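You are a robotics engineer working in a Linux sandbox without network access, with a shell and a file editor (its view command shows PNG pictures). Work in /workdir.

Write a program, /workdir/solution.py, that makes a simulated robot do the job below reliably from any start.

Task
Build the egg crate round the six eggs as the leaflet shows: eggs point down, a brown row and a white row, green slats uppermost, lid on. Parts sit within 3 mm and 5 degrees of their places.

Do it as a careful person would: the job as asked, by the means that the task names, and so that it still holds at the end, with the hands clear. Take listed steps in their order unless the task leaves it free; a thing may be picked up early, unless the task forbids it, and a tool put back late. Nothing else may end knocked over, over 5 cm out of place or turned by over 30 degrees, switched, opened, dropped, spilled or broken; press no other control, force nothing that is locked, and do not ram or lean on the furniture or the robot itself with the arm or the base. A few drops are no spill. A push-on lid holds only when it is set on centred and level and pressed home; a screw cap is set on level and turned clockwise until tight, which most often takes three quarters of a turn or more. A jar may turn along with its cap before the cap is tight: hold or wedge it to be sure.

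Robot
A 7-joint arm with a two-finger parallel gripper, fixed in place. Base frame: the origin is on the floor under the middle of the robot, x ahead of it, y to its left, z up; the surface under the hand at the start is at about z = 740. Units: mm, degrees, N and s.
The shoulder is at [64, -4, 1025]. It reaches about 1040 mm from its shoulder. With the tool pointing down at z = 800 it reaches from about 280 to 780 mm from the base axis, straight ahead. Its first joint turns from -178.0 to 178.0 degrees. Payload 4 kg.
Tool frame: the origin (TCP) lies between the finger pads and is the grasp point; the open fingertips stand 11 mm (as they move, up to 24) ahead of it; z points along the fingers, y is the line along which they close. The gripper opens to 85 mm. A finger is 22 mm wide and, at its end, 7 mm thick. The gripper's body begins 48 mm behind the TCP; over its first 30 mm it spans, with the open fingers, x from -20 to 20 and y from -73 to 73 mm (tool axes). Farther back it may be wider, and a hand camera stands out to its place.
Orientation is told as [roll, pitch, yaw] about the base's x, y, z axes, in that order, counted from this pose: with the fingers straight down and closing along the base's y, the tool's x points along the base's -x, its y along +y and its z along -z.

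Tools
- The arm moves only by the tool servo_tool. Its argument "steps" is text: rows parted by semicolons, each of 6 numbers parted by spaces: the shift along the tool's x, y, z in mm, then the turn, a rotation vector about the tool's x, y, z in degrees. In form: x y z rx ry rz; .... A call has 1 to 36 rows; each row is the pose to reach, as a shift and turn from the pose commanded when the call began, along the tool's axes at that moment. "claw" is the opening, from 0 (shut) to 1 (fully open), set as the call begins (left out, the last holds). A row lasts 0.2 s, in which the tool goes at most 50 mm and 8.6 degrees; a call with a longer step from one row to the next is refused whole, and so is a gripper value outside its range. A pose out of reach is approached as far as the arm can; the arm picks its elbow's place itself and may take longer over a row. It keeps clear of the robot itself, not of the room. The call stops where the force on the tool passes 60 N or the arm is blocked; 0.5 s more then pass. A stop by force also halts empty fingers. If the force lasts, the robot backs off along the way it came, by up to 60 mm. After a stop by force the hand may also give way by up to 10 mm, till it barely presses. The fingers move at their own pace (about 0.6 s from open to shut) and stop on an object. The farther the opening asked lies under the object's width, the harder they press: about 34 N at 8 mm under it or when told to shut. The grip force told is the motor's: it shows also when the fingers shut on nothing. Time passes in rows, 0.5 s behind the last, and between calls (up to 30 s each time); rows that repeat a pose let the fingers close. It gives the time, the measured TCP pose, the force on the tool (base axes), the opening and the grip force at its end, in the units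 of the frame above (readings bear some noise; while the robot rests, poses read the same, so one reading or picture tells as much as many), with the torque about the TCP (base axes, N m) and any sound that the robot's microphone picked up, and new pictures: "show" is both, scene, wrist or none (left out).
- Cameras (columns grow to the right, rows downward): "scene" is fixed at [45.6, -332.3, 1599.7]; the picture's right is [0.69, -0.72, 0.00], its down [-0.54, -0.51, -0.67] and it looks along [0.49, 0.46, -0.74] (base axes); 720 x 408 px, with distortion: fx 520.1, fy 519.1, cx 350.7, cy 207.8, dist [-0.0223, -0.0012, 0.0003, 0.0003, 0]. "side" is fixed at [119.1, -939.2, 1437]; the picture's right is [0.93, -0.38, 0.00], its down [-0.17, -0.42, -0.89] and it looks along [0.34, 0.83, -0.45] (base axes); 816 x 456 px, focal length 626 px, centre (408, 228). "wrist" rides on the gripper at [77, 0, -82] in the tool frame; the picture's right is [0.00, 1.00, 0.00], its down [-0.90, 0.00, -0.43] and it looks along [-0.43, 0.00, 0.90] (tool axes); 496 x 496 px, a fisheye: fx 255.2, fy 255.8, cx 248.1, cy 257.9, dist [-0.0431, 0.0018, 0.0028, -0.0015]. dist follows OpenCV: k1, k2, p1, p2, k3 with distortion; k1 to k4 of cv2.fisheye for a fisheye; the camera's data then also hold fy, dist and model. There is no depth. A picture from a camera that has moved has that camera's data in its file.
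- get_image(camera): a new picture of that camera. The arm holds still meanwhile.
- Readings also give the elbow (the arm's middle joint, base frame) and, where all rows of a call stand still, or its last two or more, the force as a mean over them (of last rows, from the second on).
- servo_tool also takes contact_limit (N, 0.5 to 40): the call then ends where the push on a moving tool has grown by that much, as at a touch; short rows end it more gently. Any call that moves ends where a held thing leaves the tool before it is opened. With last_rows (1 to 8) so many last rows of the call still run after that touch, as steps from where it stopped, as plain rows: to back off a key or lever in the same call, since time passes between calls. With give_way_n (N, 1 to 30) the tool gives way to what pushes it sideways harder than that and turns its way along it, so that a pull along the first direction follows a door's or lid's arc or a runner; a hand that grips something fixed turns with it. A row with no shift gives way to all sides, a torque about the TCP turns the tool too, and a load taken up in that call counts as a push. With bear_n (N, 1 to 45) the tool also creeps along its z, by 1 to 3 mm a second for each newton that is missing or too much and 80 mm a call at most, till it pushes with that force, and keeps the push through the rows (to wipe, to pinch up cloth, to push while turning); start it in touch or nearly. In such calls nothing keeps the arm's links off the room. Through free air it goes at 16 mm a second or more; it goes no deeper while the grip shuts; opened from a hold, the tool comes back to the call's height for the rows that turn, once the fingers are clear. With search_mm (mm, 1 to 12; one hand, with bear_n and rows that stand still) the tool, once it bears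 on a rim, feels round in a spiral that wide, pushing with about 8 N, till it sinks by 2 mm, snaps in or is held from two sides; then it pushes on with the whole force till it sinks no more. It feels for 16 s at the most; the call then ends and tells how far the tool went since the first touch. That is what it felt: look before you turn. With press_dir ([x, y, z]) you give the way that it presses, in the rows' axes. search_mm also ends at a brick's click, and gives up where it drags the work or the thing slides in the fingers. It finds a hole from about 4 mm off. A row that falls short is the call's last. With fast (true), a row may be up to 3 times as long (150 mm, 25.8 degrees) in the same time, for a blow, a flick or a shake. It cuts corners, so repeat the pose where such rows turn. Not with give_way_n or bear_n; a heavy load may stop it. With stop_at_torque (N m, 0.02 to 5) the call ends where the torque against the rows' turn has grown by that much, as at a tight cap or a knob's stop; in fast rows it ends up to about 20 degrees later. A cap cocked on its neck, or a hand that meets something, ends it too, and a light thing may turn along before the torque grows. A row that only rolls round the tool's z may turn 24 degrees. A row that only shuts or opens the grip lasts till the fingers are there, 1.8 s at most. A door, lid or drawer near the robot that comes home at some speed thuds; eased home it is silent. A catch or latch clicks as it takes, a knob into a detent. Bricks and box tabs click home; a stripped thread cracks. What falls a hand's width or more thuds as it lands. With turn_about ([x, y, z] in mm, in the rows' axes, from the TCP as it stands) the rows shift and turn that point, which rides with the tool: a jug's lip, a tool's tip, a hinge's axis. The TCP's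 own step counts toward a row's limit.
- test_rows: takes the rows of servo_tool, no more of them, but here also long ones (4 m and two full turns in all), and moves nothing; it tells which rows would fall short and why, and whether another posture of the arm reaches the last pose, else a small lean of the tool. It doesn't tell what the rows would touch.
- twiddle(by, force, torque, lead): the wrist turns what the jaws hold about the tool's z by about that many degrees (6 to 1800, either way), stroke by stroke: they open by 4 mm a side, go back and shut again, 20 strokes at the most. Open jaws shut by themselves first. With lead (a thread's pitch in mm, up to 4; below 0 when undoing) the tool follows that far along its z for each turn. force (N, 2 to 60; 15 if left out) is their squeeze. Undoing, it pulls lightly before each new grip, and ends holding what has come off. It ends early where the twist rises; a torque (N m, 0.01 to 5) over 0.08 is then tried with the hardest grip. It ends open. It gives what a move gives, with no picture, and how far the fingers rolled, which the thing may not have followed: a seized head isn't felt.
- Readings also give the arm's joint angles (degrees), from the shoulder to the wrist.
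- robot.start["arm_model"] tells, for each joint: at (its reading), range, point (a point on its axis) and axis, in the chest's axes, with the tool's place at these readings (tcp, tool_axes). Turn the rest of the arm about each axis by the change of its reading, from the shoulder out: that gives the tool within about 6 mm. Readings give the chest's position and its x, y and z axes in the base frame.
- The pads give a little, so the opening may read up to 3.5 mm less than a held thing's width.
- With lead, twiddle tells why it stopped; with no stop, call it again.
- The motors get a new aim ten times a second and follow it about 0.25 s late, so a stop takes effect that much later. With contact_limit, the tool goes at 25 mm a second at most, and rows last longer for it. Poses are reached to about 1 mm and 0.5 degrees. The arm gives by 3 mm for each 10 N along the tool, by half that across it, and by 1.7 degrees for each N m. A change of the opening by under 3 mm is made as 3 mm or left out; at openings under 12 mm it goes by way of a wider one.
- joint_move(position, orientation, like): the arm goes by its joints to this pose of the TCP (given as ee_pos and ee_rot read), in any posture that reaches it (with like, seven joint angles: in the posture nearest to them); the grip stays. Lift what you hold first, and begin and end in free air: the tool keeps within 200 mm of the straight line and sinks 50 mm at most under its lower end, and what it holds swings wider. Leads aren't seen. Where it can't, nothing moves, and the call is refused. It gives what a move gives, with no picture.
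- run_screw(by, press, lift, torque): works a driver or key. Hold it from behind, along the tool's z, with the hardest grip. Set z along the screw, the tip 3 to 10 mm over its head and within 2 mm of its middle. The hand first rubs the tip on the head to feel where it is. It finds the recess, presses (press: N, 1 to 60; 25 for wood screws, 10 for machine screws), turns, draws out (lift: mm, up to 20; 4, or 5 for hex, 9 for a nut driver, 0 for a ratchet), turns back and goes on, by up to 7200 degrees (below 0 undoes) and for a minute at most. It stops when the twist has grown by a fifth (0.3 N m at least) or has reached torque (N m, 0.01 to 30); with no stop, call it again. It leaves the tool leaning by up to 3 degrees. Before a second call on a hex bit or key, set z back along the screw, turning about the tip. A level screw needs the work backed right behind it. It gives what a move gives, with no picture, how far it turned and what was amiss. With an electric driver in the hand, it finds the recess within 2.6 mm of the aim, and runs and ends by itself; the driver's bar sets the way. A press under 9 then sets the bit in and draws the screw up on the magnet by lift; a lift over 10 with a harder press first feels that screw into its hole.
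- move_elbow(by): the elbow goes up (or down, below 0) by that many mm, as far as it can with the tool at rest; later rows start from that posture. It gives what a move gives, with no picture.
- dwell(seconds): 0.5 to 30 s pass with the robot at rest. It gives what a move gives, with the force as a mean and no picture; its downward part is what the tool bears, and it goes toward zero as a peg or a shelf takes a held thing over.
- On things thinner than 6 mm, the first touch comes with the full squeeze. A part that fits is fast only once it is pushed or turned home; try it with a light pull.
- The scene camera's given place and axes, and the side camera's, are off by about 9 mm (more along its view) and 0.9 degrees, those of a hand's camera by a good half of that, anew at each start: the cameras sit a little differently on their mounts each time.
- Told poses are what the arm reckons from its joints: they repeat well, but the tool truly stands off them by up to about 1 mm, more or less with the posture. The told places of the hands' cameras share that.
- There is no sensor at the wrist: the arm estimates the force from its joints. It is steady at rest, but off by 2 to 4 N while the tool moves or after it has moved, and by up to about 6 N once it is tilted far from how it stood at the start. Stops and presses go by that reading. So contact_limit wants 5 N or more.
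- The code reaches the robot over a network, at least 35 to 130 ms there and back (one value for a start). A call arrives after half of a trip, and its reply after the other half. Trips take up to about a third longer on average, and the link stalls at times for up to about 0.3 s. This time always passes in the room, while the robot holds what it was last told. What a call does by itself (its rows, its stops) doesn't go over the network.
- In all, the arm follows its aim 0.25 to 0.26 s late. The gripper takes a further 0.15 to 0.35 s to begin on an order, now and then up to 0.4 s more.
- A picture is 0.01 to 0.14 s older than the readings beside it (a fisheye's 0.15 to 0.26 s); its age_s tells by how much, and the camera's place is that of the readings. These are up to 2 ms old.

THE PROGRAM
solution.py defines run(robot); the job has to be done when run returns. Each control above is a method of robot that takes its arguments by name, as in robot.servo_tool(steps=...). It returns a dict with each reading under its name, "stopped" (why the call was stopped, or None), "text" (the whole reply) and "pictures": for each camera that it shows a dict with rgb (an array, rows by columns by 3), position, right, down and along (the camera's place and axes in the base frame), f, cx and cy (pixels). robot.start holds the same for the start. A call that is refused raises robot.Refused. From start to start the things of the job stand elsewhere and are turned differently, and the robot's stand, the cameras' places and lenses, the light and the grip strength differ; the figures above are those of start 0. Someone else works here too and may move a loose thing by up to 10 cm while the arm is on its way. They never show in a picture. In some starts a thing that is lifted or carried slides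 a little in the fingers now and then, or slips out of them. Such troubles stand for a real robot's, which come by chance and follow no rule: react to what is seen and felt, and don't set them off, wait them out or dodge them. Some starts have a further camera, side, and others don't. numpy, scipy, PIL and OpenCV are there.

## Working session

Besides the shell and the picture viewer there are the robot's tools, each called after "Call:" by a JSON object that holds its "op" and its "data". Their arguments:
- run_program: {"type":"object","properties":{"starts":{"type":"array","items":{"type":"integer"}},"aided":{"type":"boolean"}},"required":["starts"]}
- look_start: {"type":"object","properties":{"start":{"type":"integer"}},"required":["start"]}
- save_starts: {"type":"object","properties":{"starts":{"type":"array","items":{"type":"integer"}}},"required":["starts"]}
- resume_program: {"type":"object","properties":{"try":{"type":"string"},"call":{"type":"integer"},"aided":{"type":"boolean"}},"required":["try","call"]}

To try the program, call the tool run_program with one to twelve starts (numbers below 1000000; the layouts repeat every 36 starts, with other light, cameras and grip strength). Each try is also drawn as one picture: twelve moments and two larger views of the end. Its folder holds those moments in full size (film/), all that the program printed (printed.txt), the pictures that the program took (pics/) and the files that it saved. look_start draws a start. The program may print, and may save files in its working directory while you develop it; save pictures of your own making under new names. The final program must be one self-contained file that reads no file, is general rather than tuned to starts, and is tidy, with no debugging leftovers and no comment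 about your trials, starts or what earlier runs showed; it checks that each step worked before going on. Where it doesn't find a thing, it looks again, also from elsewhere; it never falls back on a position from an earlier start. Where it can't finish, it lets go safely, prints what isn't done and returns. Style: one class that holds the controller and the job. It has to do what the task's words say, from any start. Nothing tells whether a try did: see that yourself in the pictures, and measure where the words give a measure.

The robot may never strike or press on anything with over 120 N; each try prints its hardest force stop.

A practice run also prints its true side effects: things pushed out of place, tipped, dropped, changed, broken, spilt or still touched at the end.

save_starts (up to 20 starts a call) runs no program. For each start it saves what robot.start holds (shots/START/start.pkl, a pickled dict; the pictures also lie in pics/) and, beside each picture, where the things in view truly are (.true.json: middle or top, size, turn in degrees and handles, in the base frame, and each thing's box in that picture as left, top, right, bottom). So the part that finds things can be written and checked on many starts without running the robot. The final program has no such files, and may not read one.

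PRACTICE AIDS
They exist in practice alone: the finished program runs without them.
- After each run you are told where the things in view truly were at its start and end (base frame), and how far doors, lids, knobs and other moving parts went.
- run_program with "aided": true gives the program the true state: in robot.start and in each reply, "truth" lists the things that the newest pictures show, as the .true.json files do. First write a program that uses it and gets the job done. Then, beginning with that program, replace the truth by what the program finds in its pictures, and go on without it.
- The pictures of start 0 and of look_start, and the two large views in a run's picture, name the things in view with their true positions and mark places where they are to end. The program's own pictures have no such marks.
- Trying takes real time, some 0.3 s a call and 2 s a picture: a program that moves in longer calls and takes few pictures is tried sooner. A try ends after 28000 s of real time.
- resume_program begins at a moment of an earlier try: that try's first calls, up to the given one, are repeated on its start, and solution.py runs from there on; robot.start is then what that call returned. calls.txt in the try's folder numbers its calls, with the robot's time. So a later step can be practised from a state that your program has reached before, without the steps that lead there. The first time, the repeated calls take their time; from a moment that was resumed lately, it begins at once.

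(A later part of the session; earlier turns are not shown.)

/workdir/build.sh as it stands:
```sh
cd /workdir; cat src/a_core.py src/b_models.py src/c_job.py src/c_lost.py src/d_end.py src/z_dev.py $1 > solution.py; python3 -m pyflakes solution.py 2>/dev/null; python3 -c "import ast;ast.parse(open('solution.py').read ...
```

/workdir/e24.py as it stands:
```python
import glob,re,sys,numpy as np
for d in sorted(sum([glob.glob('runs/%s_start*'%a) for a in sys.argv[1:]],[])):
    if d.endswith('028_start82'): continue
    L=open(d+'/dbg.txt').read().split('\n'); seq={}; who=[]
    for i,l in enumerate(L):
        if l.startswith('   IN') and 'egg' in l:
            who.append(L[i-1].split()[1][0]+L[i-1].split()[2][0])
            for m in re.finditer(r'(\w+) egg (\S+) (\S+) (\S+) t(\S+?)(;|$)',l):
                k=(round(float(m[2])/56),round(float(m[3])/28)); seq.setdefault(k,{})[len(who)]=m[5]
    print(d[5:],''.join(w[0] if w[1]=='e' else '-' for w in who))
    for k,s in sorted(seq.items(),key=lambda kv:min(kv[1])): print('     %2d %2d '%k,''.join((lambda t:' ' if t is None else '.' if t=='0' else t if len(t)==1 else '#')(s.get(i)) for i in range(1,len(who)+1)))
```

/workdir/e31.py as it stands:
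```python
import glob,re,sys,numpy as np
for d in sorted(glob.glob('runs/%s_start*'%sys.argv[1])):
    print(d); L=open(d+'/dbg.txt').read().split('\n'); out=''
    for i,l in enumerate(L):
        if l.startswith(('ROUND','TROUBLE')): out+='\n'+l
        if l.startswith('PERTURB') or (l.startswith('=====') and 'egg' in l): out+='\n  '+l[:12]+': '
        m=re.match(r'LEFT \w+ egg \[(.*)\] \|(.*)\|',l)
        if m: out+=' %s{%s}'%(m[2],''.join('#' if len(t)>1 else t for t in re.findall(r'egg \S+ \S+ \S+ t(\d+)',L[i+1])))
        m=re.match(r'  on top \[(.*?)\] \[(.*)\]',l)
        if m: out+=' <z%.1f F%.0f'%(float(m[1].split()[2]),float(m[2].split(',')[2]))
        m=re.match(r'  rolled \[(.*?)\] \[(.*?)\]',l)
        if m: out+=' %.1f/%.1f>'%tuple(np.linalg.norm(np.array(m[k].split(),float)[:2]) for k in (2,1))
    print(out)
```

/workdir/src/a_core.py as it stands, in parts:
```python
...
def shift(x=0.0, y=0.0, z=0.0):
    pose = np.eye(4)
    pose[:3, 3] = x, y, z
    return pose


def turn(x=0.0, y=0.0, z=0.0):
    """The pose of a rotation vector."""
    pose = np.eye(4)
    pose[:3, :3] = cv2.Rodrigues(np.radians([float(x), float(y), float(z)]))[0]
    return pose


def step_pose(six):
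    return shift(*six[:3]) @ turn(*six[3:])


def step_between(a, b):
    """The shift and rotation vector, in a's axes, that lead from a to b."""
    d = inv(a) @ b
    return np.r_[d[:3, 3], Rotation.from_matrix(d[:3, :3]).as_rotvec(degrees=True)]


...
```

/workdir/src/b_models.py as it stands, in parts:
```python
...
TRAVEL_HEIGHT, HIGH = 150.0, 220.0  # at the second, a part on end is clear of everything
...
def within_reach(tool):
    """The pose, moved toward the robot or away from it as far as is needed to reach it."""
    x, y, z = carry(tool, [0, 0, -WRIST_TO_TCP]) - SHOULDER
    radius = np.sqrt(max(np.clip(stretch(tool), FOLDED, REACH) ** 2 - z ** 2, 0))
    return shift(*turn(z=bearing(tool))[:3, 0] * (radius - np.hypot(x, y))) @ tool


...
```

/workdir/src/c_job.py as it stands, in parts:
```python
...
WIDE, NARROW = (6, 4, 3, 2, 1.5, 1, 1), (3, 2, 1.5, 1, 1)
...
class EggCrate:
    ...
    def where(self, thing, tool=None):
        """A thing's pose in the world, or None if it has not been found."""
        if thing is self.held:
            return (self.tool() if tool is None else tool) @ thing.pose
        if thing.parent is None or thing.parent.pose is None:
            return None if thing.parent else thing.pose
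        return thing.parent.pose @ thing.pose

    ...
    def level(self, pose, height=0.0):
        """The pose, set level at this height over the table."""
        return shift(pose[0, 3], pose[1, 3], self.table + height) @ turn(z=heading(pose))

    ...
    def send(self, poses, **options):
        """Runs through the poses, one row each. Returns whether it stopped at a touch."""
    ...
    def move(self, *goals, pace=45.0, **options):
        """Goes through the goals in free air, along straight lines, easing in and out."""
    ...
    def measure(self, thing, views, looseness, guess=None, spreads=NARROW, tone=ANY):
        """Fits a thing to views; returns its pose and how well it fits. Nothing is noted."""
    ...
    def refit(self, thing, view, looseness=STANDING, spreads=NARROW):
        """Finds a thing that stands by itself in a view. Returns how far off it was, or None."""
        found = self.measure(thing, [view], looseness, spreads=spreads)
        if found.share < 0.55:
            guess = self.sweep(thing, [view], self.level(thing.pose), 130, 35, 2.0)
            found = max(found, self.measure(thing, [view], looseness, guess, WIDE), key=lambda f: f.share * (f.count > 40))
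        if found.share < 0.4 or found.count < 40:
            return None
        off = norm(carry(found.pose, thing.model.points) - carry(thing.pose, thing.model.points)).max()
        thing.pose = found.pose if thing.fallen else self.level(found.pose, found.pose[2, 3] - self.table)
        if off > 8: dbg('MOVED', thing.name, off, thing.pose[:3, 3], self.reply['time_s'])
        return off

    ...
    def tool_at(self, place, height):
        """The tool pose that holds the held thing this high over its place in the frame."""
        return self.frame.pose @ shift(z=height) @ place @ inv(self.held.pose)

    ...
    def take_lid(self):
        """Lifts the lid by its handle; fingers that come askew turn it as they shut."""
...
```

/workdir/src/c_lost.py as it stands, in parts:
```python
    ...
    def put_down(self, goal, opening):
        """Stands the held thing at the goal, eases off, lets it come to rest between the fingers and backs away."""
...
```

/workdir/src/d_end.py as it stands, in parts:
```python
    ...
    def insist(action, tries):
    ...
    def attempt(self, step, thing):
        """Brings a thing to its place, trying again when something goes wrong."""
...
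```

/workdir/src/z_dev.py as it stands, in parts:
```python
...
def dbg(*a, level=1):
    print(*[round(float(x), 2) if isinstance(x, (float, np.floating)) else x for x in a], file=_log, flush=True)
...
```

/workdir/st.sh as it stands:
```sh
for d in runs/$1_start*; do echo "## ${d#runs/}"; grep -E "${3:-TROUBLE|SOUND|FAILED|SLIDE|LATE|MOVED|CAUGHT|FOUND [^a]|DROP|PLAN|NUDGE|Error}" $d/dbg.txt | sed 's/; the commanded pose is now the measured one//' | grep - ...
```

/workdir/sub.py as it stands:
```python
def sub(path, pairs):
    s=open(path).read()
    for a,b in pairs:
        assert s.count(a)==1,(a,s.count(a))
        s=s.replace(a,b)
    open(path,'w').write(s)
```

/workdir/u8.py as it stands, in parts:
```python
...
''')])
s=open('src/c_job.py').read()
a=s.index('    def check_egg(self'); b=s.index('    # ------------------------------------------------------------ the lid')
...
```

Call:
{"op": "run_program", "data": {"starts": [76,90,81,83], "aided": true}}

```text
start 76: the program ran to its end; ended at 831 s after 427 calls; force stops 0; side effects: none; picture: runs/034_start76/film.png
truly, at the start (base frame, mm): egg crate frame middle [639.0, 242.0, 786.0], turned -90.0 degrees; long slat middle [486.0, 478.0, 763.0], turned -94.0 degrees; short slat middle [562.0, 24.0, 763.0], turned -88.0 degrees; long slat middle [530.0, 475.0, 763.0], turned -94.0 degrees; short slat middle [606.0, 25.0, 763.0], turned -88.0 degrees; long slat middle [573.0, 471.0, 763.0], turned -94.0 degrees; short slat middle [650.0, 26.0, 763.0], turned -88.0 degrees; long slat middle [617.0, 468.0, 763.0], turned -94.0 degrees; short slat middle [694.0, 27.0, 763.0], turned -88.0 degrees; long divider middle [661.0, 465.0, 762.0], turned -94.0 degrees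; cross divider middle [738.0, 29.0, 762.0], turned -88.0 degrees; cross divider middle [782.0, 30.0, 762.0], turned -88.0 degrees; brown egg middle [508.0, -141.0, 776.0], turned -74.0 degrees; brown egg middle [581.0, -120.0, 776.0], turned -74.0 degrees; brown egg middle [654.0, -99.0, 776.0], turned -74.0 degrees; white egg middle [529.0, -214.0, 776.0], turned -74.0 degrees
truly, at the end (base frame, mm): egg crate frame middle [640.0, 247.0, 786.0], turned -91.0 degrees; long slat middle [700.0, 245.0, 773.0], turned -91.0 degrees; short slat middle [642.0, 335.0, 773.0], turned 179.0 degrees; long slat middle [581.0, 248.0, 773.0], turned -91.0 degrees; short slat middle [639.0, 159.0, 773.0], turned 179.0 degrees; long slat middle [700.0, 245.0, 803.0], turned -91.0 degrees; short slat middle [643.0, 335.0, 803.0], turned 179.0 degrees; long slat middle [581.0, 248.0, 803.0], turned -91.0 degrees; short slat middle [638.0, 158.0, 803.0], turned 179.0 degrees; long divider middle [641.0, 246.0, 760.0], turned -91.0 degrees; cross divider middle [641.0, 275.0, 760.0], turned 179.0 degrees; cross divider middle [640.0, 219.0, 760.0], turned 179.0 degrees; brown egg middle [614.0, 303.0, 775.0], turned 74.0 degrees; brown egg middle [611.0, 191.0, 775.0], turned 164.0 degrees; brown egg middle [612.0, 247.0, 775.0], turned -106.0 degrees; white egg middle [670.0, 302.0, 775.0], turned -16.0 degrees
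The crate is built and its lid is on.

start 90: the program ran to its end; ended at 884 s after 441 calls; force stops 0; side effects: none; picture: runs/034_start90/film.png
truly, at the start (base frame, mm): egg crate frame middle [625.0, 229.0, 786.0], turned -95.0 degrees; long slat middle [442.0, 456.0, 763.0], turned -92.0 degrees; short slat middle [540.0, 45.0, 763.0], turned -90.0 degrees; long slat middle [486.0, 454.0, 763.0], turned -92.0 degrees; short slat middle [584.0, 45.0, 763.0], turned -90.0 degrees; long slat middle [530.0, 453.0, 763.0], turned -92.0 degrees; short slat middle [628.0, 45.0, 763.0], turned -90.0 degrees; long slat middle [574.0, 452.0, 763.0], turned -92.0 degrees; short slat middle [672.0, 45.0, 763.0], turned -90.0 degrees; long divider middle [618.0, 450.0, 762.0], turned -92.0 degrees; cross divider middle [716.0, 45.0, 762.0], turned -90.0 degrees; cross divider middle [760.0, 45.0, 762.0], turned -90.0 degrees; brown egg middle [507.0, -103.0, 776.0], turned -81.0 degrees; brown egg middle [582.0, -91.0, 776.0], turned -81.0 degrees; brown egg middle [657.0, -78.0, 776.0], turned -81.0 degrees; white egg middle [519.0, -178.0, 776.0], turned -81.0 degrees
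truly, at the end (base frame, mm): egg crate frame middle [626.0, 233.0, 786.0], turned -96.0 degrees; long slat middle [686.0, 228.0, 773.0], turned -96.0 degrees; short slat middle [635.0, 321.0, 773.0], turned 174.0 degrees; long slat middle [567.0, 239.0, 773.0], turned -96.0 degrees; short slat middle [618.0, 146.0, 773.0], turned 174.0 degrees; long slat middle [686.0, 227.0, 803.0], turned -96.0 degrees; short slat middle [635.0, 321.0, 803.0], turned 174.0 degrees; long slat middle [567.0, 240.0, 803.0], turned -96.0 degrees; short slat middle [617.0, 146.0, 803.0], turned 174.0 degrees; long divider middle [627.0, 233.0, 760.0], turned -96.0 degrees; cross divider middle [629.0, 261.0, 760.0], turned 174.0 degrees; cross divider middle [624.0, 205.0, 760.0], turned 174.0 degrees; brown egg middle [604.0, 292.0, 775.0], turned 69.0 degrees; brown egg middle [593.0, 181.0, 775.0], turned 159.0 degrees; brown egg middle [599.0, 236.0, 775.0], turned -111.0 degrees; white egg middle [660.0, 286.0, 775.0], turned -21.0 degrees
The crate is built and its lid is on.

start 81: the program ran to its end; ended at 928 s after 515 calls; force stops 0; side effects: none; picture: runs/034_start81/film.png
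truly, at the start (base frame, mm): egg crate frame middle [631.0, 241.0, 786.0], turned -86.0 degrees; long slat middle [503.0, 485.0, 763.0], turned -94.0 degrees; short slat middle [529.0, 48.0, 763.0], turned -89.0 degrees; long slat middle [547.0, 482.0, 763.0], turned -94.0 degrees; short slat middle [573.0, 49.0, 763.0], turned -89.0 degrees; long slat middle [591.0, 479.0, 763.0], turned -94.0 degrees; short slat middle [617.0, 50.0, 763.0], turned -89.0 degrees; long slat middle [635.0, 476.0, 763.0], turned -94.0 degrees; short slat middle [661.0, 50.0, 763.0], turned -89.0 degrees; long divider middle [679.0, 473.0, 762.0], turned -94.0 degrees; cross divider middle [705.0, 51.0, 762.0], turned -89.0 degrees; cross divider middle [749.0, 52.0, 762.0], turned -89.0 degrees; brown egg middle [508.0, -146.0, 776.0], turned -61.0 degrees; brown egg middle [575.0, -109.0, 776.0], turned -61.0 degrees; brown egg middle [641.0, -72.0, 776.0], turned -61.0 degrees; white egg middle [546.0, -213.0, 776.0], turned -61.0 degrees
truly, at the end (base frame, mm): egg crate frame middle [633.0, 246.0, 786.0], turned -86.0 degrees; long slat middle [693.0, 249.0, 773.0], turned -86.0 degrees; short slat middle [627.0, 334.0, 773.0], turned -176.0 degrees; long slat middle [573.0, 241.0, 773.0], turned -86.0 degrees; short slat middle [638.0, 158.0, 773.0], turned -176.0 degrees; long slat middle [693.0, 250.0, 803.0], turned -86.0 degrees; short slat middle [627.0, 334.0, 803.0], turned -176.0 degrees; long slat middle [573.0, 242.0, 803.0], turned -86.0 degrees; short slat middle [639.0, 158.0, 803.0], turned -176.0 degrees; long divider middle [633.0, 246.0, 760.0], turned -86.0 degrees; cross divider middle [631.0, 274.0, 760.0], turned -176.0 degrees; cross divider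 middle [635.0, 218.0, 760.0], turned -176.0 degrees; brown egg middle [601.0, 300.0, 775.0], turned 109.0 degrees; brown egg middle [609.0, 188.0, 775.0], turned 169.0 degrees; brown egg middle [605.0, 244.0, 775.0], turned -101.0 degrees; white egg middle [657.0, 304.0, 775.0], turned 19.0 degrees
The crate is built and its lid is on.

start 83: the program ran to its end; ended at 1123 s after 547 calls; force stops 0; side effects: none; picture: runs/034_start83/film.png
truly, at the start (base frame, mm): egg crate frame middle [648.0, 235.0, 786.0], turned -103.0 degrees; long slat middle [542.0, 461.0, 763.0], turned -85.0 degrees; short slat middle [540.0, 45.0, 763.0], turned -90.0 degrees; long slat middle [586.0, 465.0, 763.0], turned -85.0 degrees; short slat middle [584.0, 45.0, 763.0], turned -90.0 degrees; long slat middle [630.0, 469.0, 763.0], turned -85.0 degrees; short slat middle [628.0, 45.0, 763.0], turned -90.0 degrees; long slat middle [674.0, 473.0, 763.0], turned -85.0 degrees; short slat middle [672.0, 45.0, 763.0], turned -90.0 degrees; long divider middle [718.0, 477.0, 762.0], turned -85.0 degrees; cross divider middle [716.0, 45.0, 762.0], turned -90.0 degrees; cross divider middle [760.0, 45.0, 762.0], turned -90.0 degrees; brown egg middle [445.0, -126.0, 776.0], turned -68.0 degrees; brown egg middle [515.0, -98.0, 776.0], turned -68.0 degrees; brown egg middle [586.0, -70.0, 776.0], turned -68.0 degrees; white egg middle [473.0, -197.0, 776.0], turned -68.0 degrees
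truly, at the end (base frame, mm): egg crate frame middle [650.0, 245.0, 786.0], turned -105.0 degrees; long slat middle [708.0, 230.0, 773.0], turned -105.0 degrees; short slat middle [672.0, 330.0, 773.0], turned 165.0 degrees; long slat middle [592.0, 260.0, 773.0], turned -105.0 degrees; short slat middle [628.0, 160.0, 773.0], turned 165.0 degrees; long slat middle [708.0, 230.0, 803.0], turned -105.0 degrees; short slat middle [672.0, 330.0, 803.0], turned 165.0 degrees; long slat middle [592.0, 260.0, 803.0], turned -105.0 degrees; short slat middle [628.0, 160.0, 803.0], turned 165.0 degrees; long divider middle [650.0, 245.0, 760.0], turned -105.0 degrees; cross divider middle [658.0, 272.0, 760.0], turned 165.0 degrees; cross divider middle [643.0, 218.0, 760.0], turned 165.0 degrees; brown egg middle [623.0, 252.0, 775.0], turned -120.0 degrees; brown egg middle [609.0, 198.0, 775.0], turned 150.0 degrees; brown egg middle [637.0, 306.0, 775.0], turned 60.0 degrees; white egg middle [663.0, 184.0, 775.0], turned -90.0 degrees
The cross divider: it has slipped out of the fingers.
The cross divider: it has slipped out of the fingers.
The short green slat: it does not go down.
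The crate is built and its lid is on.
```

```bash
cd /workdir; sh st.sh 034; python3 e24.py 034; for d in runs/034_*; do grep FELT $d/dbg.txt | awk '{printf "%s(%s ", $5, $8}'; echo; done
```

```text
## 034_start76
SLIDE lid (np.float64(-90.0), 10) [602.39 700.16 737.88] 171.89 20.0
## 034_start81
## 034_start83
TROUBLE cross divider it has slipped out of the fingers 129.9 [717.5, 18.0, 832.1]
FOUND cross divider drop1 0.68/408 [718.  46. 762.] tilt 0 pitch -0 | err [1.8 3.2 0.1] tilt 0 t 150.0
TROUBLE cross divider it has slipped out of the fingers 203.4 [762.0, 18.7, 833.5]
FOUND cross divider drop2 0.69/345 [762.  47. 763.] tilt 0 pitch 0 | err [0.6 2.8 1.3] tilt 0 t 224.3
CAUGHT short green slat 13.15
CAUGHT short green slat 13.19
CAUGHT short green slat 12.9
TROUBLE short green slat it does not go down 843.1 [621.7, 163.3, 838.4]
SLIDE lid (np.float64(-40.0), 10) [620.12 713.31 739.65] -169.66 20.0
## 034_start90
034_start76 bbbwwwwbbbwww--------bbbwww-
     -1 -1  ............................
      0 -1   ...........................
      1 -1    ..........................
     -1  1     .........................
034_start81 bbbbbbbbbwwwwwwbbbwwwwwww--------bbbwww-
     -1 -1  44......................................
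      0 -1     11111................................
      1 -1      3333................................
     -1  1           ...............................
034_start83 bbbwwwbbbwww--------bbbwwwwbbbbwwwbbbwww-
     -1 -1  .........................................
      0 -1   ........................................
      1 -1    .......................................
      1  1       222222297777777777777...............
034_start90 bbbwwwbbbbwww--------bbbbwwwbbbwww-
     -1 -1  ...................................
      0 -1   1222222222225799888888............
      1 -1    1222222..........................
     -1  1     1...............................
-0.06(3.2] 0.18(5.1] 4.37(9.5] 0.26(3.1] 0.23(3.9] -0.08(6.5] 0.24(7.4] -0.32(5.6] 
0.44(2.9] -0.08(2.5] 0.25(4.2] -0.39(5.3] -0.86(3.3] -1.34(2.4] -0.46(2.9] -1.29(3.4] 
-0.12(4.0] -0.38(6.9] 0.4(5.9] 3.34(2.3] -0.4(6.8] -1.64(2.4] -0.36(3.7] -0.33(7.6] -1.2(5.5] 
-0.06(3.1] -0.25(3.0] -0.8(1.3] 0.09(3.3] -0.8(2.1] -1.5(2.4] -0.76(1.6] -0.84(4.1] 
```

```bash
cd /workdir; n=$(grep -n "CAUGHT" runs/034_start83/dbg.txt | head -1 | cut -d: -f1); sed -n "$((n-26)),$((n+12))p" runs/034_start83/dbg.txt | cut -c1-170; grep -B12 -A8 "FELT.* 3.34\|FELT.* 4.37" runs/034_start83/dbg.txt runs/034_start76/dbg.txt -h | grep -E "TRUTH|FELT|END"; python3 e31.py 034 | grep -A42 "start8[13]" | cut -c1-220 | grep "<"
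```

```text
===== short green slat 775.9
GRIP short green slat (15, 0, 0)
move [674.25  41.17 827.43] -90 err [ 0.24  0.25  0.41 -0.21 -0.17  0.07] st 624 t 782.2
  fit 176 view 114 short rack [ 0.08 -0.68 -0.27 -0.03  0.    0.02] share 0.56/250
  fit 177 view 114 short green slat [ 0.12  0.14  0.   -0.    0.    0.06] share 0.89/128
move [673.7   41.01 802.18] -90 err [-0.07  0.4  -0.15 -0.28 -0.25  0.16] st 620 t 783.3
gripped short green slat 5.9 22.0 [-0.19  0.81  0.11  0.03  0.1  -0.12]
move [673.67  41.04 832.13] -90 err [-0.23  0.03 -0.86 -0.04  0.09 -0.25] st 624 t 788.8
  TRUTH short slat off [ 2.01 -0.69 -0.93] tilt 0 w 5.9 t 788.8
  fit 178 view 115 short green slat [ 0.49  0.11 -0.01 -0.03 -0.01 -0.1 ] share 0.74/75
move [623.8  161.53 877.75] 166 err [ 0.03  0.11  0.38  0.07 -0.12  0.02] st 540 t 794.9
  TRUTH short slat off [ 0.09  2.07 -0.39] tilt 0 w 5.9 t 794.9
  fit 179 view 116 frame [-0.88  0.3   0.05 -0.01  0.    0.11] share 0.53/219
  fit 180 view 116 frame [-1.04 -1.48 -0.13 -0.   -0.01 -1.04] share 0.50/208
END short green slat -0.0
move [622.98 155.96 877.43] 166 err [-0.23  0.12 -0.14  0.08 -0.1   0.02] st 537 t 796.5
FELT short green slat -0.33 [-1.3, 0.9, 7.6]
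move [623.6  156.08 865.17] 166 err [ 0.   -0.02 -0.03  0.07  0.01 -0.09] st 535 t 800.3
move [624.46 162.36 865.21] 166 err [-0.33 -0.18  0.03  0.03 -0.09  0.02] st 537 t 801.2
  TRUTH short slat off [ 0.34  2.33 -0.42] tilt 0 w 5.9 t 801.2
  fit 181 view 117 frame [ 0.17 -0.12  0.2  -0.    0.01  0.04] share 0.50/242
  fit 182 view 117 frame [-0.09 -1.84 -0.17 -0.   -0.01 -1.13] share 0.53/194
END short green slat -0.0
move [620.78 163.48 862.  ] 165 err [-0.2  -0.07 -0.05  0.01  0.32 -0.11] st 542 t 802.9
STOPPED stopped in row 11: the force on the tool changed by as much as was asked; the commanded pose now lies on the row's line, as far along as the tool got [621.9, 162.
down [-1.41  1.05 13.15 -0.03  0.39  0.37] [-0.3, -0.9, 4.2]
CAUGHT short green slat 13.15
STOPPED stopped in row 5: the force on the tool changed by as much as was asked; the commanded pose now lies on the row's line, as far along as the tool got [620.1, 164.6
down [ 1.39 -0.9  13.19  0.07 -0.21 -0.06] [-2.9, 0.3, 3.0]
CAUGHT short green slat 13.19
STOPPED stopped in row 5: the force on the tool changed by as much as was asked; the commanded pose now lies on the row's line, as far along as the tool got [620.9, 163.6
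down [ 0.29 -0.12 12.9   0.07 -0.11 -0.16] [-0.7, 1.6, 3.3]
CAUGHT short green slat 12.9
TROUBLE short green slat it does not go down 843.1 [621.7, 163.3, 838.4]
   after long slat [708.0, 230.0, 773.0] -105.0 0
   after short slat [672.0, 330.0, 773.0] 165.0 0
   after long slat [591.0, 260.0, 773.0] -104.0 0
   after short slat [628.0, 160.0, 773.0] 165.0 0
   after long slat [707.0, 230.0, 803.0] -105.0 0
  TRUTH short slat off [ 1.86 -1.26 -1.28] tilt 1 w 5.9 t 598.7
  TRUTH short slat off [ 0.99  1.36 -1.6 ] tilt 0 w 5.9 t 604.8
END short plain slat 0.3
FELT short plain slat 3.34 [0.9, -0.3, 2.3]
  TRUTH short slat off [-0.14  1.37 -0.86] tilt 0 w 5.9 t 611.0
END short plain slat 0.3
  TRUTH short slat off [-0.3  -0.07  0.23] tilt 1 w 5.9 t 477.5
  TRUTH short slat off [-0.48 -0.84 -3.75] tilt 0 w 5.9 t 483.2
END short plain slat 0.2
FELT short plain slat 4.37 [-3.7, -2.9, 9.5]
  TRUTH short slat off [-0.29 -0.1   0.48] tilt 0 w 5.9 t 489.4
END short plain slat -0.2
  ===== brown :  3.9{4} <z-0.7 F3 1.3/2.5> 4.1{4} <z-0.2 F3 2.0/2.6> 0.2{0}
  ===== brown :  3.3{031} <z0.1 F4 1.6/2.1> 2.6{031} <z0.2 F3 0.7/1.7> 3.6{031} <z0.3 F4 1.6/2.3> 2.7{031} <z0.8 F5 0.6/1.7> 0.1{000}
  ===== white :  8.0{0000} <z-0.4 F4 5.0/5.2> 3.8{0000} <z-0.6 F3 1.2/2.5> 3.0{0000} <z-0.2 F4 0.8/1.9> 1.4{0000}
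  ===== white :  3.8{0000} <z-0.8 F4 2.4/2.4> 2.0{0000} <z-0.1 F4 1.5/1.3> 3.2{0000} <z-0.0 F5 1.0/2.1> 0.3{0000}
  ===== white :  1.9{0000} <z0.3 F4 1.6/1.2> 0.7{0000}
  ===== white :  8.0{0007} <z0.0 F5 5.0/5.2> 1.2{0000}
  ===== brown :  2.1{0000} <z-0.1 F6 1.0/1.4> 0.6{0000}
```

```bash
cd /workdir; cat ov.py; tail -12 dev.py; python3 ov.py 034_start83 179 180 181 182; grep calib runs/034_start83/dbg.txt
```

```text
import sys
from dev import *
# ov.py run scale cols n[,n..] ...
run,scale,cols=sys.argv[1],float(sys.argv[2]),int(sys.argv[3])
mont([overlay([loadfit(run,int(n)) for n in a.rstrip('f').split(',')],scale,(0,0,496,420) if a.endswith('f') else None) for a in sys.argv[4:]],cols,'v/m.png')
            G[key].append((J[0],J[1],o[k]))
    for key in sorted(G,key=str):
        A=np.array(G[key]); w=np.ones(len(A))
        if len(A)<minn: continue
        for _ in range(8):
            x=np.linalg.solve((A[:,:2].T*w)@A[:,:2]+np.eye(2)*.1,(A[:,:2].T*w)@A[:,2]); r=A[:,2]-A[:,:2]@x; w=1/(1+(r/.5)**2)**2
        print('  ',key,len(A),'out %.2f up %.2f'%tuple(x),'mad %.2f'%np.median(abs(r)))
def loadfit(run,n):
    name,v,M,T,sol,mount=pickle.load(open(sorted(glob.glob(f'/workdir/runs/{run}*'),key=len)[0]+'/fit%04d.pkl'%n,'rb'))
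    if not hasattr(v,'rgb'): v.rgb=cv2.imread(sorted(glob.glob(f'/workdir/runs/{run}*'),key=len)[0]+'/view%04d.png'%v.n)[...,::-1]
    v.image=cv2.GaussianBlur(v.rgb.astype(np.float32),(0,0),0.6); v.mount=mount; v.mask=np.ones((496,496),np.uint8); v.name=name
    return v,M,T,sol
calib [ 3.67 -3.4  -1.51 -0.3  -0.25  0.31 -2.34 -2.65  0.39 -0.28] rms [0.21 0.33 0.48 0.24 0.37 0.44]Traceback (most recent call last):
  File "/workdir/ov.py", line 5, in <module>
    mont([overlay([loadfit(run,int(n)) for n in a.rstrip('f').split(',')],scale,(0,0,496,420) if a.endswith('f') else None) for a in sys.argv[4:]],cols,'v/m.png')
          ~~~~~~~^^^^^^^^^^^^^^^^^^^^^^^^^^^^^^^^^^^^^^^^^^^^^^^^^^^^^^^^^^^^^^^^^^^^^^^^^^^^^^^^^^^^^^^^^^^^^^^^^^^^^^^^^^
  File "/workdir/dev.py", line 22, in overlay
    im=cv2.resize(np.ascontiguousarray(view.rgb[...,::-1]),None,fx=scale,fy=scale,interpolation=cv2.INTER_CUBIC)
cv2.error: OpenCV(4.12.0) /io/opencv/modules/core/src/alloc.cpp:73: error: (-4:Insufficient memory) Failed to allocate 23647795968 bytes in function 'OutOfMemoryError'
```

View /workdir/v/m.png

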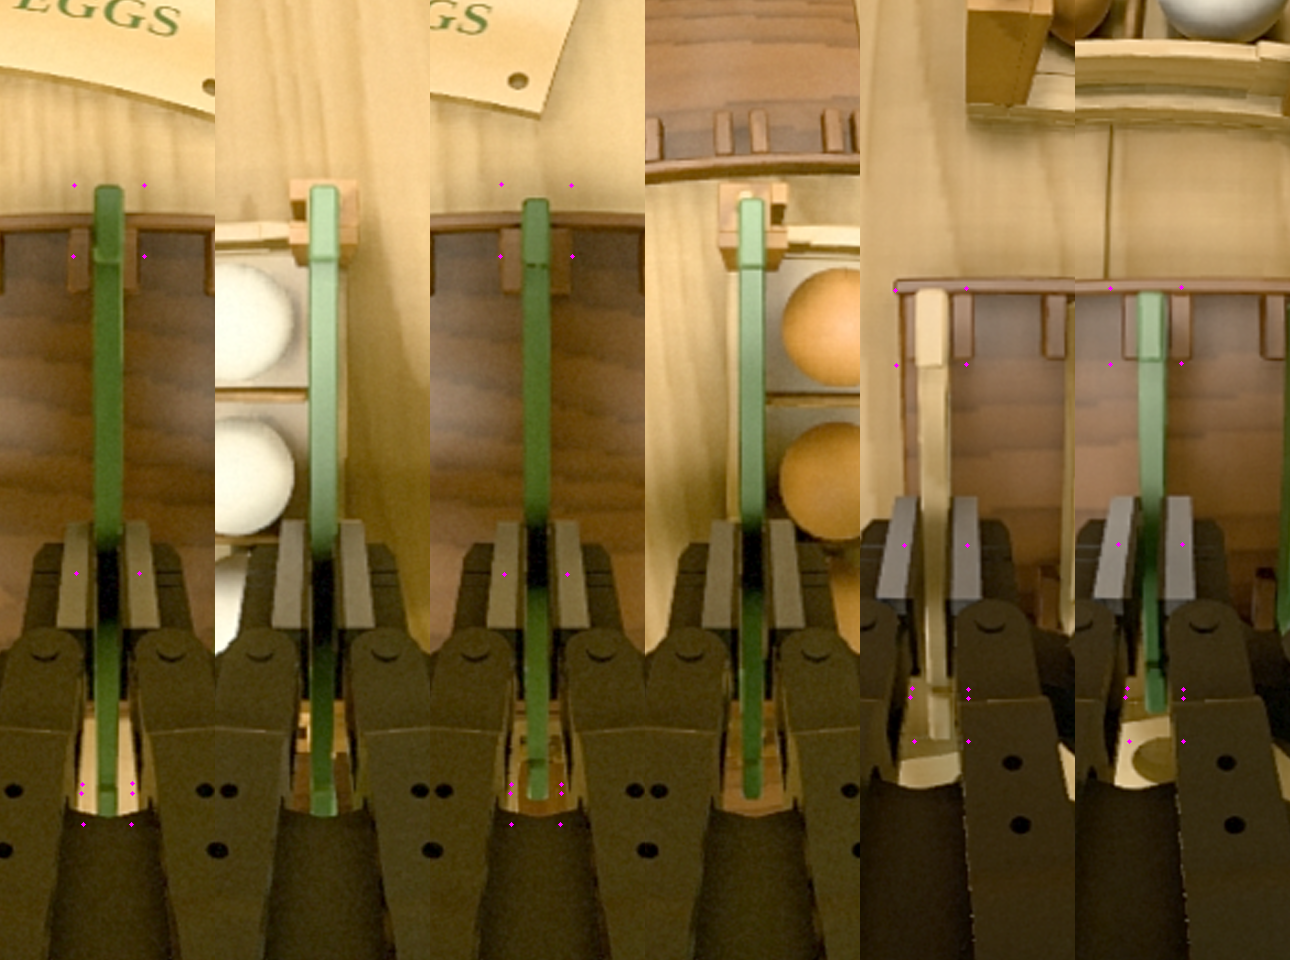

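```bash
cd /workdir; python3 ov.py 034_start83 1.6 2 181f 182f
```

```text
(no output)
```

View /workdir/v/m.png

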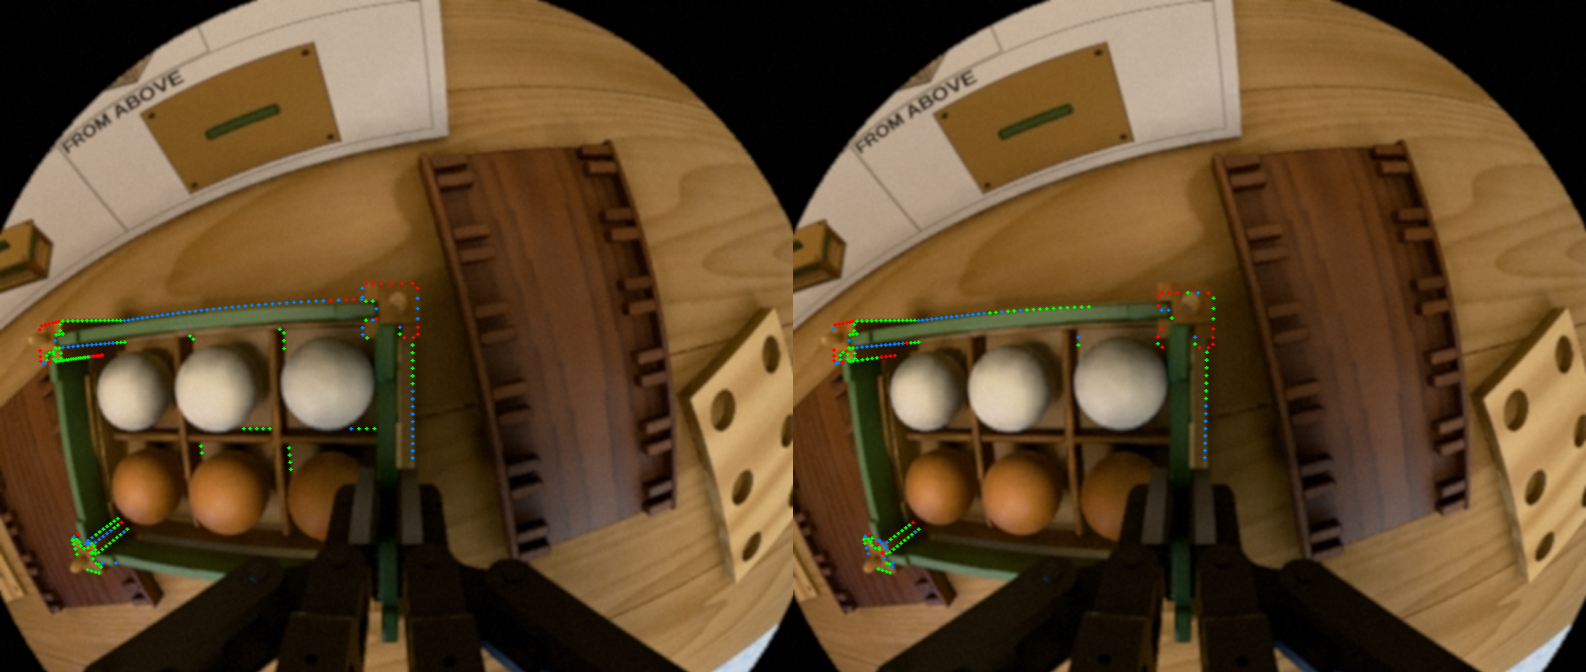

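```bash
cd /workdir; python3 - <<'E'
import glob,re,numpy as np,collections
for d in sorted(glob.glob('runs/029_start*')+glob.glob('runs/031_start*')+glob.glob('runs/034_start*')):
    S=collections.defaultdict(list); on=False; dbl=[]; last=None
    for l in open(d+'/dbg.txt'):
        if l.startswith('====='): on=True
        m=re.match(r'  fit (\d+) view (\d+) (frame|egg tray|long rack|short rack|lid) \[(.*)\] share (\S+)/(\d+)',l)
        if m and on:
            if last and last[2]==m[2] and last[3]==m[3] and float(last[5])<0.55: dbl.append('%s:%s %s>%s'%(m[1],m[3][:7],last[5],m[5]))
            S[m[3]].append((float(m[5]),int(m[6]))); last=m
    print(d[5:],' '.join('%s %.2f/%d'%(k[:7],*min(v)) for k,v in sorted(S.items())),dbl)
E
```

```text
029_start72 egg tra 0.67/387 frame 0.56/283 lid 0.84/154 long ra 0.74/478 short r 0.75/378 []
029_start73 egg tra 0.77/284 frame 0.57/274 lid 0.81/153 long ra 0.80/445 short r 0.72/248 []
029_start76 egg tra 0.70/205 frame 0.60/267 lid 0.81/152 long ra 0.70/285 short r 0.72/370 []
029_start82 egg tra 0.72/429 frame 0.54/252 lid 0.83/148 long ra 0.72/410 short r 0.82/325 ['105:frame 0.54>0.54']
029_start83 egg tra 0.56/368 frame 0.47/275 lid 0.73/152 long ra 0.68/465 short r 0.54/248 ['73:frame 0.54>0.52', '83:frame 0.51>0.51', '89:frame 0.50>0.50', '95:frame 0.47>0.48', '101:frame 0.50>0.51', '107:frame 0.49>0.47', '126:frame 0.54>0.54', '132:frame 0.53>0.53', '175:frame 0.52>0.52', '230:short r 0.54>0.60']
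029_start84 egg tra 0.69/227 frame 0.52/258 long ra 0.79/998 short r 0.86/964 ['74:frame 0.54>0.55', '112:frame 0.52>0.54', '118:frame 0.52>0.53', '124:frame 0.54>0.53']
029_start85 egg tra 0.75/465 frame 0.59/286 lid 0.78/150 long ra 0.74/234 short r 0.78/211 []
029_start86 egg tra 0.66/345 frame 0.59/239 lid 0.79/236 long ra 0.73/234 short r 0.75/204 []
029_start87 egg tra 0.68/279 frame 0.60/254 lid 0.83/148 long ra 0.77/459 short r 0.84/245 []
029_start88 egg tra 0.69/216 frame 0.61/269 lid 0.79/153 long ra 0.77/414 short r 0.76/337 []
029_start89 egg tra 0.73/271 frame 0.64/287 lid 0.77/152 long ra 0.71/412 short r 0.83/214 []
029_start90 egg tra 0.71/306 frame 0.62/231 lid 0.71/155 long ra 0.76/415 short r 0.71/214 []
031_start72 egg tra 0.71/388 frame 0.56/295 lid 0.83/153 long ra 0.67/291 short r 0.77/251 []
031_start73 egg tra 0.76/282 frame 0.58/270 lid 0.83/154 long ra 0.73/446 short r 0.78/365 []
031_start75 egg tra 0.77/270 frame 0.59/280 lid 0.83/232 long ra 0.78/407 short r 0.80/331 []
031_start84 egg tra 0.69/229 frame 0.55/257 lid 0.74/149 long ra 0.68/231 short r 0.77/325 []
034_start76 egg tra 0.70/323 frame 0.64/334 lid 0.78/150 long ra 0.75/284 short r 0.69/244 []
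034_start81 egg tra 0.65/382 frame 0.57/283 lid 0.78/152 long ra 0.71/469 short r 0.74/214 []
034_start83 egg tra 0.59/371 frame 0.20/448 lid 0.78/152 long ra 0.74/465 short r 0.40/159 ['63:frame 0.54>0.56', '82:frame 0.53>0.52', '92:frame 0.51>0.50', '151:frame 0.54>0.61', '180:frame 0.53>0.50', '182:frame 0.50>0.53', '190:frame 0.50>0.43', '202:frame 0.54>0.20', '209:frame 0.50>0.20', '229:frame 0.54>0.55', '232:frame 0.51>0.52']
034_start90 egg tra 0.71/242 frame 0.58/288 lid 0.73/158 long ra 0.76/414 short r 0.78/214 []
```

```bash
cd /workdir; grep -n -B5 -A6 "short rack.*share 0.40" runs/034_start83/dbg.txt | cut -c1-150; grep -n "fit 20[12] \|fit 22[89] " runs/034_start83/dbg.txt; python3 ov.py 034_start83 1.3 2 91f 201f 208f 231f
```

```text
887-unwound [8.8, 15.9, -2.8, 91.5, 3.0, 62.9, -12.6]
888-move [563.28 213.72 964.19] -157 err [-0.61 -0.03  0.51 -0.24  0.07  0.14] st 497 t 876.0
889-  fit 183 view 118 frame [-0.6   1.17  0.07  0.    0.02 -0.16] share 0.60/319
890-move [559.65  42.65 940.37] -175 err [-0.06  0.96  0.38  0.33  0.15 -0.35] st 446 t 878.4
891-  fit 184 view 119 short rack [ 0.19  0.58  0.02 -0.    0.    0.1 ] share 0.55/158
892:  fit 185 view 119 short rack [ 2.57  0.7  -0.03  0.    0.    1.32] share 0.40/159
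893-GRIP short green slat (15, 0, 0)
894-move [364.2  534.71 818.52] -60 err [-0.54 -0.47  1.23 -0.02 -0.   -0.08] st 586 t 885.4
895-  fit 186 view 120 short green slat [ 0.    0.13 -0.   -0.01 -0.   -0.17] share 0.91/144
896-move [364.32 534.74 793.58] -60 err [-0.31 -0.36  0.42  0.08 -0.   -0.17] st 583 t 886.5
897-gripped short green slat 5.9 21.6 [ 0.12  0.19  0.27  0.05  0.   -0.19]
898-move [364.36 534.77 823.54] -60 err [-0.2  -0.22  0.51  0.07 -0.   -0.24] st 587 t 891.8
946:  fit 201 view 129 frame [-0.17 -0.02 -0.06  0.    0.01  0.07] share 0.54/323
947:  fit 202 view 129 frame [-0.98  1.2   0.03  0.   -0.    1.19] share 0.20/477
1027:  fit 228 view 140 frame [-0.25  0.44  0.01  0.01  0.01 -0.01] share 0.54/205
1028:  fit 229 view 140 frame [-0.25  0.42 -0.15  0.    0.   -0.02] share 0.55/205
```

View /workdir/v/m.png

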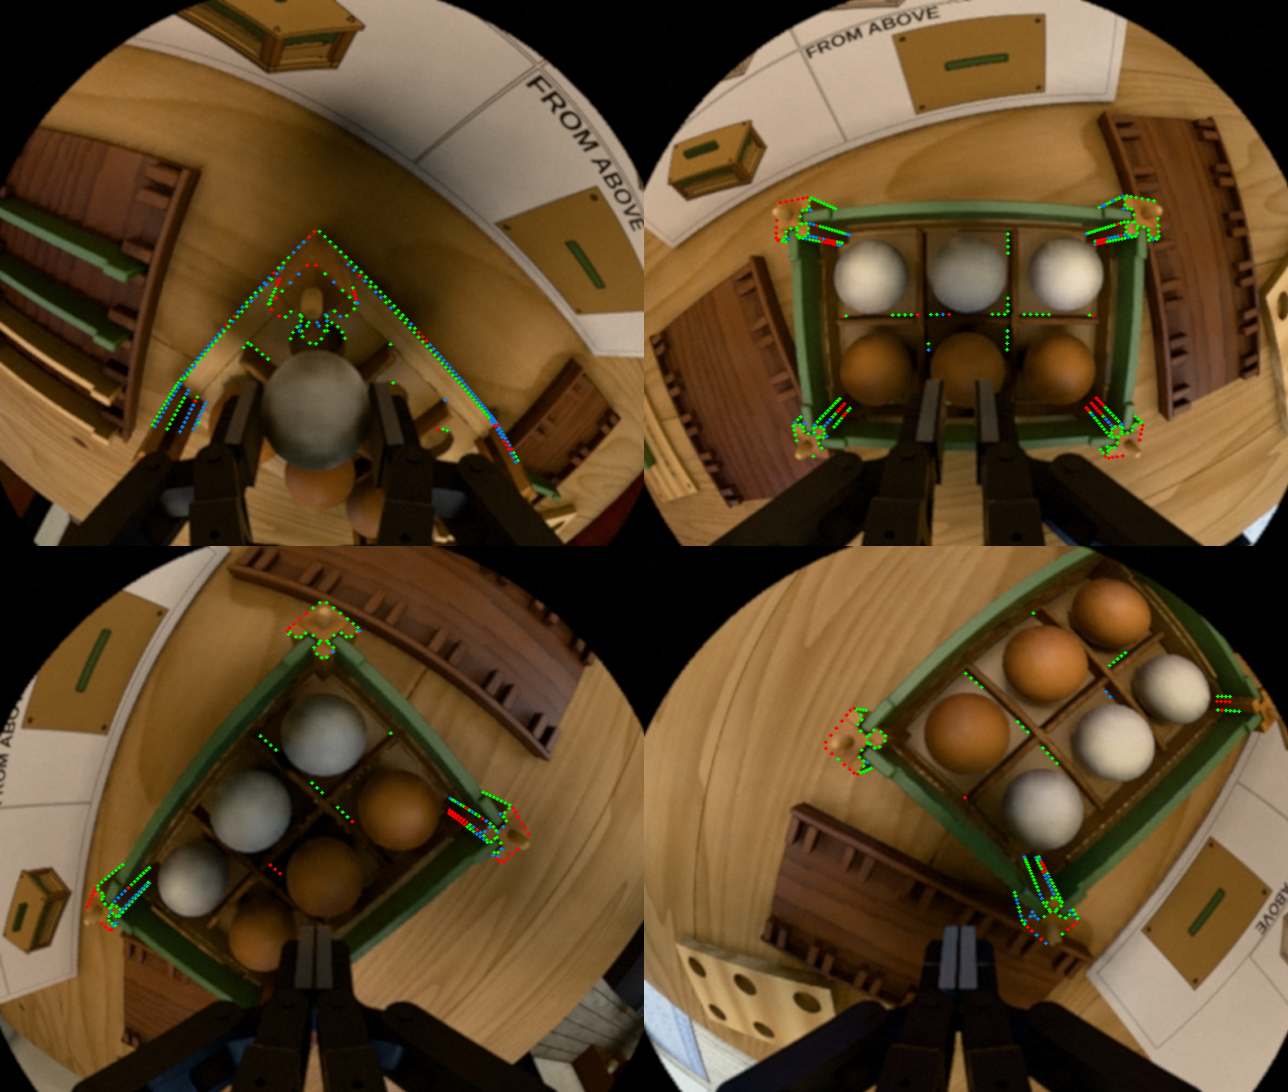

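```bash
cd /workdir; grep -H MOVED runs/0[123]*/dbg.txt | cut -c6-110 | awk '{k=$1" "$2" "$3} {print}' | grep -v " lid " | head -40; echo; grep -H "MOVED lid" runs/0[123]*/dbg.txt | cut -c6-110 | awk '$3>25' | head
```

```text
022_start39/dbg.txt:MOVED long rack 13.79 [489.33 478.63 739.56] 172.2
```

```bash
cd /workdir; python3 e24.py 028 029 | grep -v "^0" | awk '{s=$NF; t=substr(s,length(s)-10); if (t !~ /^\.*$/) print t}' | tr '\n' ' '; echo; python3 e24.py 031 034 | grep -v "^0" | awk '{s=$NF; t=substr(s,length(s)-10); print t}' | tr '\n' ' '
```

```text
4444211.... 11345577777 ########### 77777777777 76997777788 99877777777 55566777888 44555566666 113........ 1253....... 613........ .........11 .......1111 22567778899 2233354.... 11......... 11343...... 11......... 22......... 11......... 11......... 
........... ........... ........... ........... ........... ........... ........... ........... ........... ........... ........... ........... ........... ........... ........... ........... ........... ........... ........... ........... ........... ........... ........... ........... ........... ........... ........... ........... ........... ........... ........... ........... 
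```

```bash
cd /workdir; python3 - <<'E'
from sub import sub
sub('src/c_job.py',[
("""            found = max(found, self.measure(thing, [view], looseness, guess, WIDE), key=lambda f: f.share * (f.count > 40))
        if found.share < 0.4 or found.count < 40:
""","""            other = self.measure(thing, [view], looseness, guess, WIDE)
            if other.count > 40 and (other.share > found.share + 0.08 or found.count < 40):
                found = other
        if found.share < 0.37 or found.count < 40:
""")])
E
cat x9.py
```

```text
class Dropper(EggCrate):
    armed=False
    def sight(self, place, height):
        t=self.held
        if not hasattr(t,'dropped'):
            t.dropped=True
            self.armed=self.rng.random()<(0.35 if t.model is EGG else 0.6 if t.notched else 0.45)
        try: return super().sight(place,height)
        finally: self.armed=False
    def send(self, poses, **options):
        if self.armed and self.held and len(poses)>8:
            self.armed=False
            xy=np.array([p[:2,3] for p in poses]); d=norm(xy-xy[0]); u=self.rng.random()**1.7
            k=max(1,int(np.searchsorted(d,max(u*d[-1],3))))
            super().send(poses[:k])
            t=self.held; t.pose,t.fallen,self.held=self.where(t),True,None
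            dbg('DROP',t.name,'u %.2f'%u,t.pose[:3,3].round(),self.reply['time_s'])
            super().send([self.aim]*2,claw=(t.width+5)/85)
            raise RuntimeError('dropped')
        return super().send(poses,**options)
    def attempt(self,step,thing):
        try: super().attempt(step,thing); dbg('OK',thing.name,self.reply['time_s'])
        except RuntimeError as e:
            dbg('FAILED',e); self.held=None; thing.parent=thing.pose=None; self.grip(50); self.withdraw()
            self.eggs[:]=[e for e in self.eggs if e is not thing]

def run(robot):
    j=Dropper(robot); j.rng=np.random.default_rng(int(abs(robot.start['ee_pos'][0])*10)+SEED)
    try: j.build()
    except Exception as e:
        import traceback; dbg('FAILED',traceback.format_exc())
SEED=1
```

```bash
cd /workdir; cat > x13.py <<'E'


class LidDropper(EggCrate):
    case = None

    def drop(self):
        t = self.held
        dbg('DROP', self.case, self.where(t)[:3, 3].round(), self.reply['time_s'])
        self.case = None
        self.send([self.aim] * 2, claw=(t.width + 6) / 85)
        t.pose, t.fallen, self.held = self.where(t), True, None
        raise RuntimeError('dropped')

    def check_grip(self, view):
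        if self.case == 'lift':
            self.drop()
        return super().check_grip(view)

    def sight(self, place, height):
        if isinstance(self.case, float):
            goal = self.tool_at(place, height)
            top = shift(z=self.table + TRAVEL_HEIGHT - self.aim[2, 3]) @ self.aim
            self.move(within_reach(top))
            self.move(top @ step_pose(self.case * step_between(top, goal)))
            self.drop()
        super().sight(place, height)
        if self.case == 'side':
            self.drop()

    def work_in(self, place, rim):
        if self.case == 'over':
            self.drop()
        if self.case == 'askew':
            self.move(shift(9, 5) @ self.aim)
            self.drop()
        super().work_in(place, rim)

    def build(self):
        self.insist(self.survey, 3)
        self.attempt(self.set_part, self.slats[0])
        for case in CASES[int(self.robot.start['ee_pos'][0] * 10) % 2]:
            self.case = case
            try:
                self.attempt(self.set_lid, self.lid)
                dbg('OK', case, self.reply['time_s'])
            except RuntimeError as trouble:
                dbg('FAILED', case, trouble)
                return
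            lid = self.lid
            lid.pose, lid.parent = self.where(lid), None
            self.take_lid()
            self.put_down(shift(400, 690, self.table) @ turn(z=-150), 30)
            lid.pose, lid.fallen = self.level(lid.pose), False


CASES = [['lift', 'over', 0.3, 'askew', 0.6, 'side'], ['askew', 0.45, 'side', 0.8, 'lift', 0.15]]


def run(robot):
    LidDropper(robot).build()
E
sh build.sh x13.py
```

```text
(no output)
```

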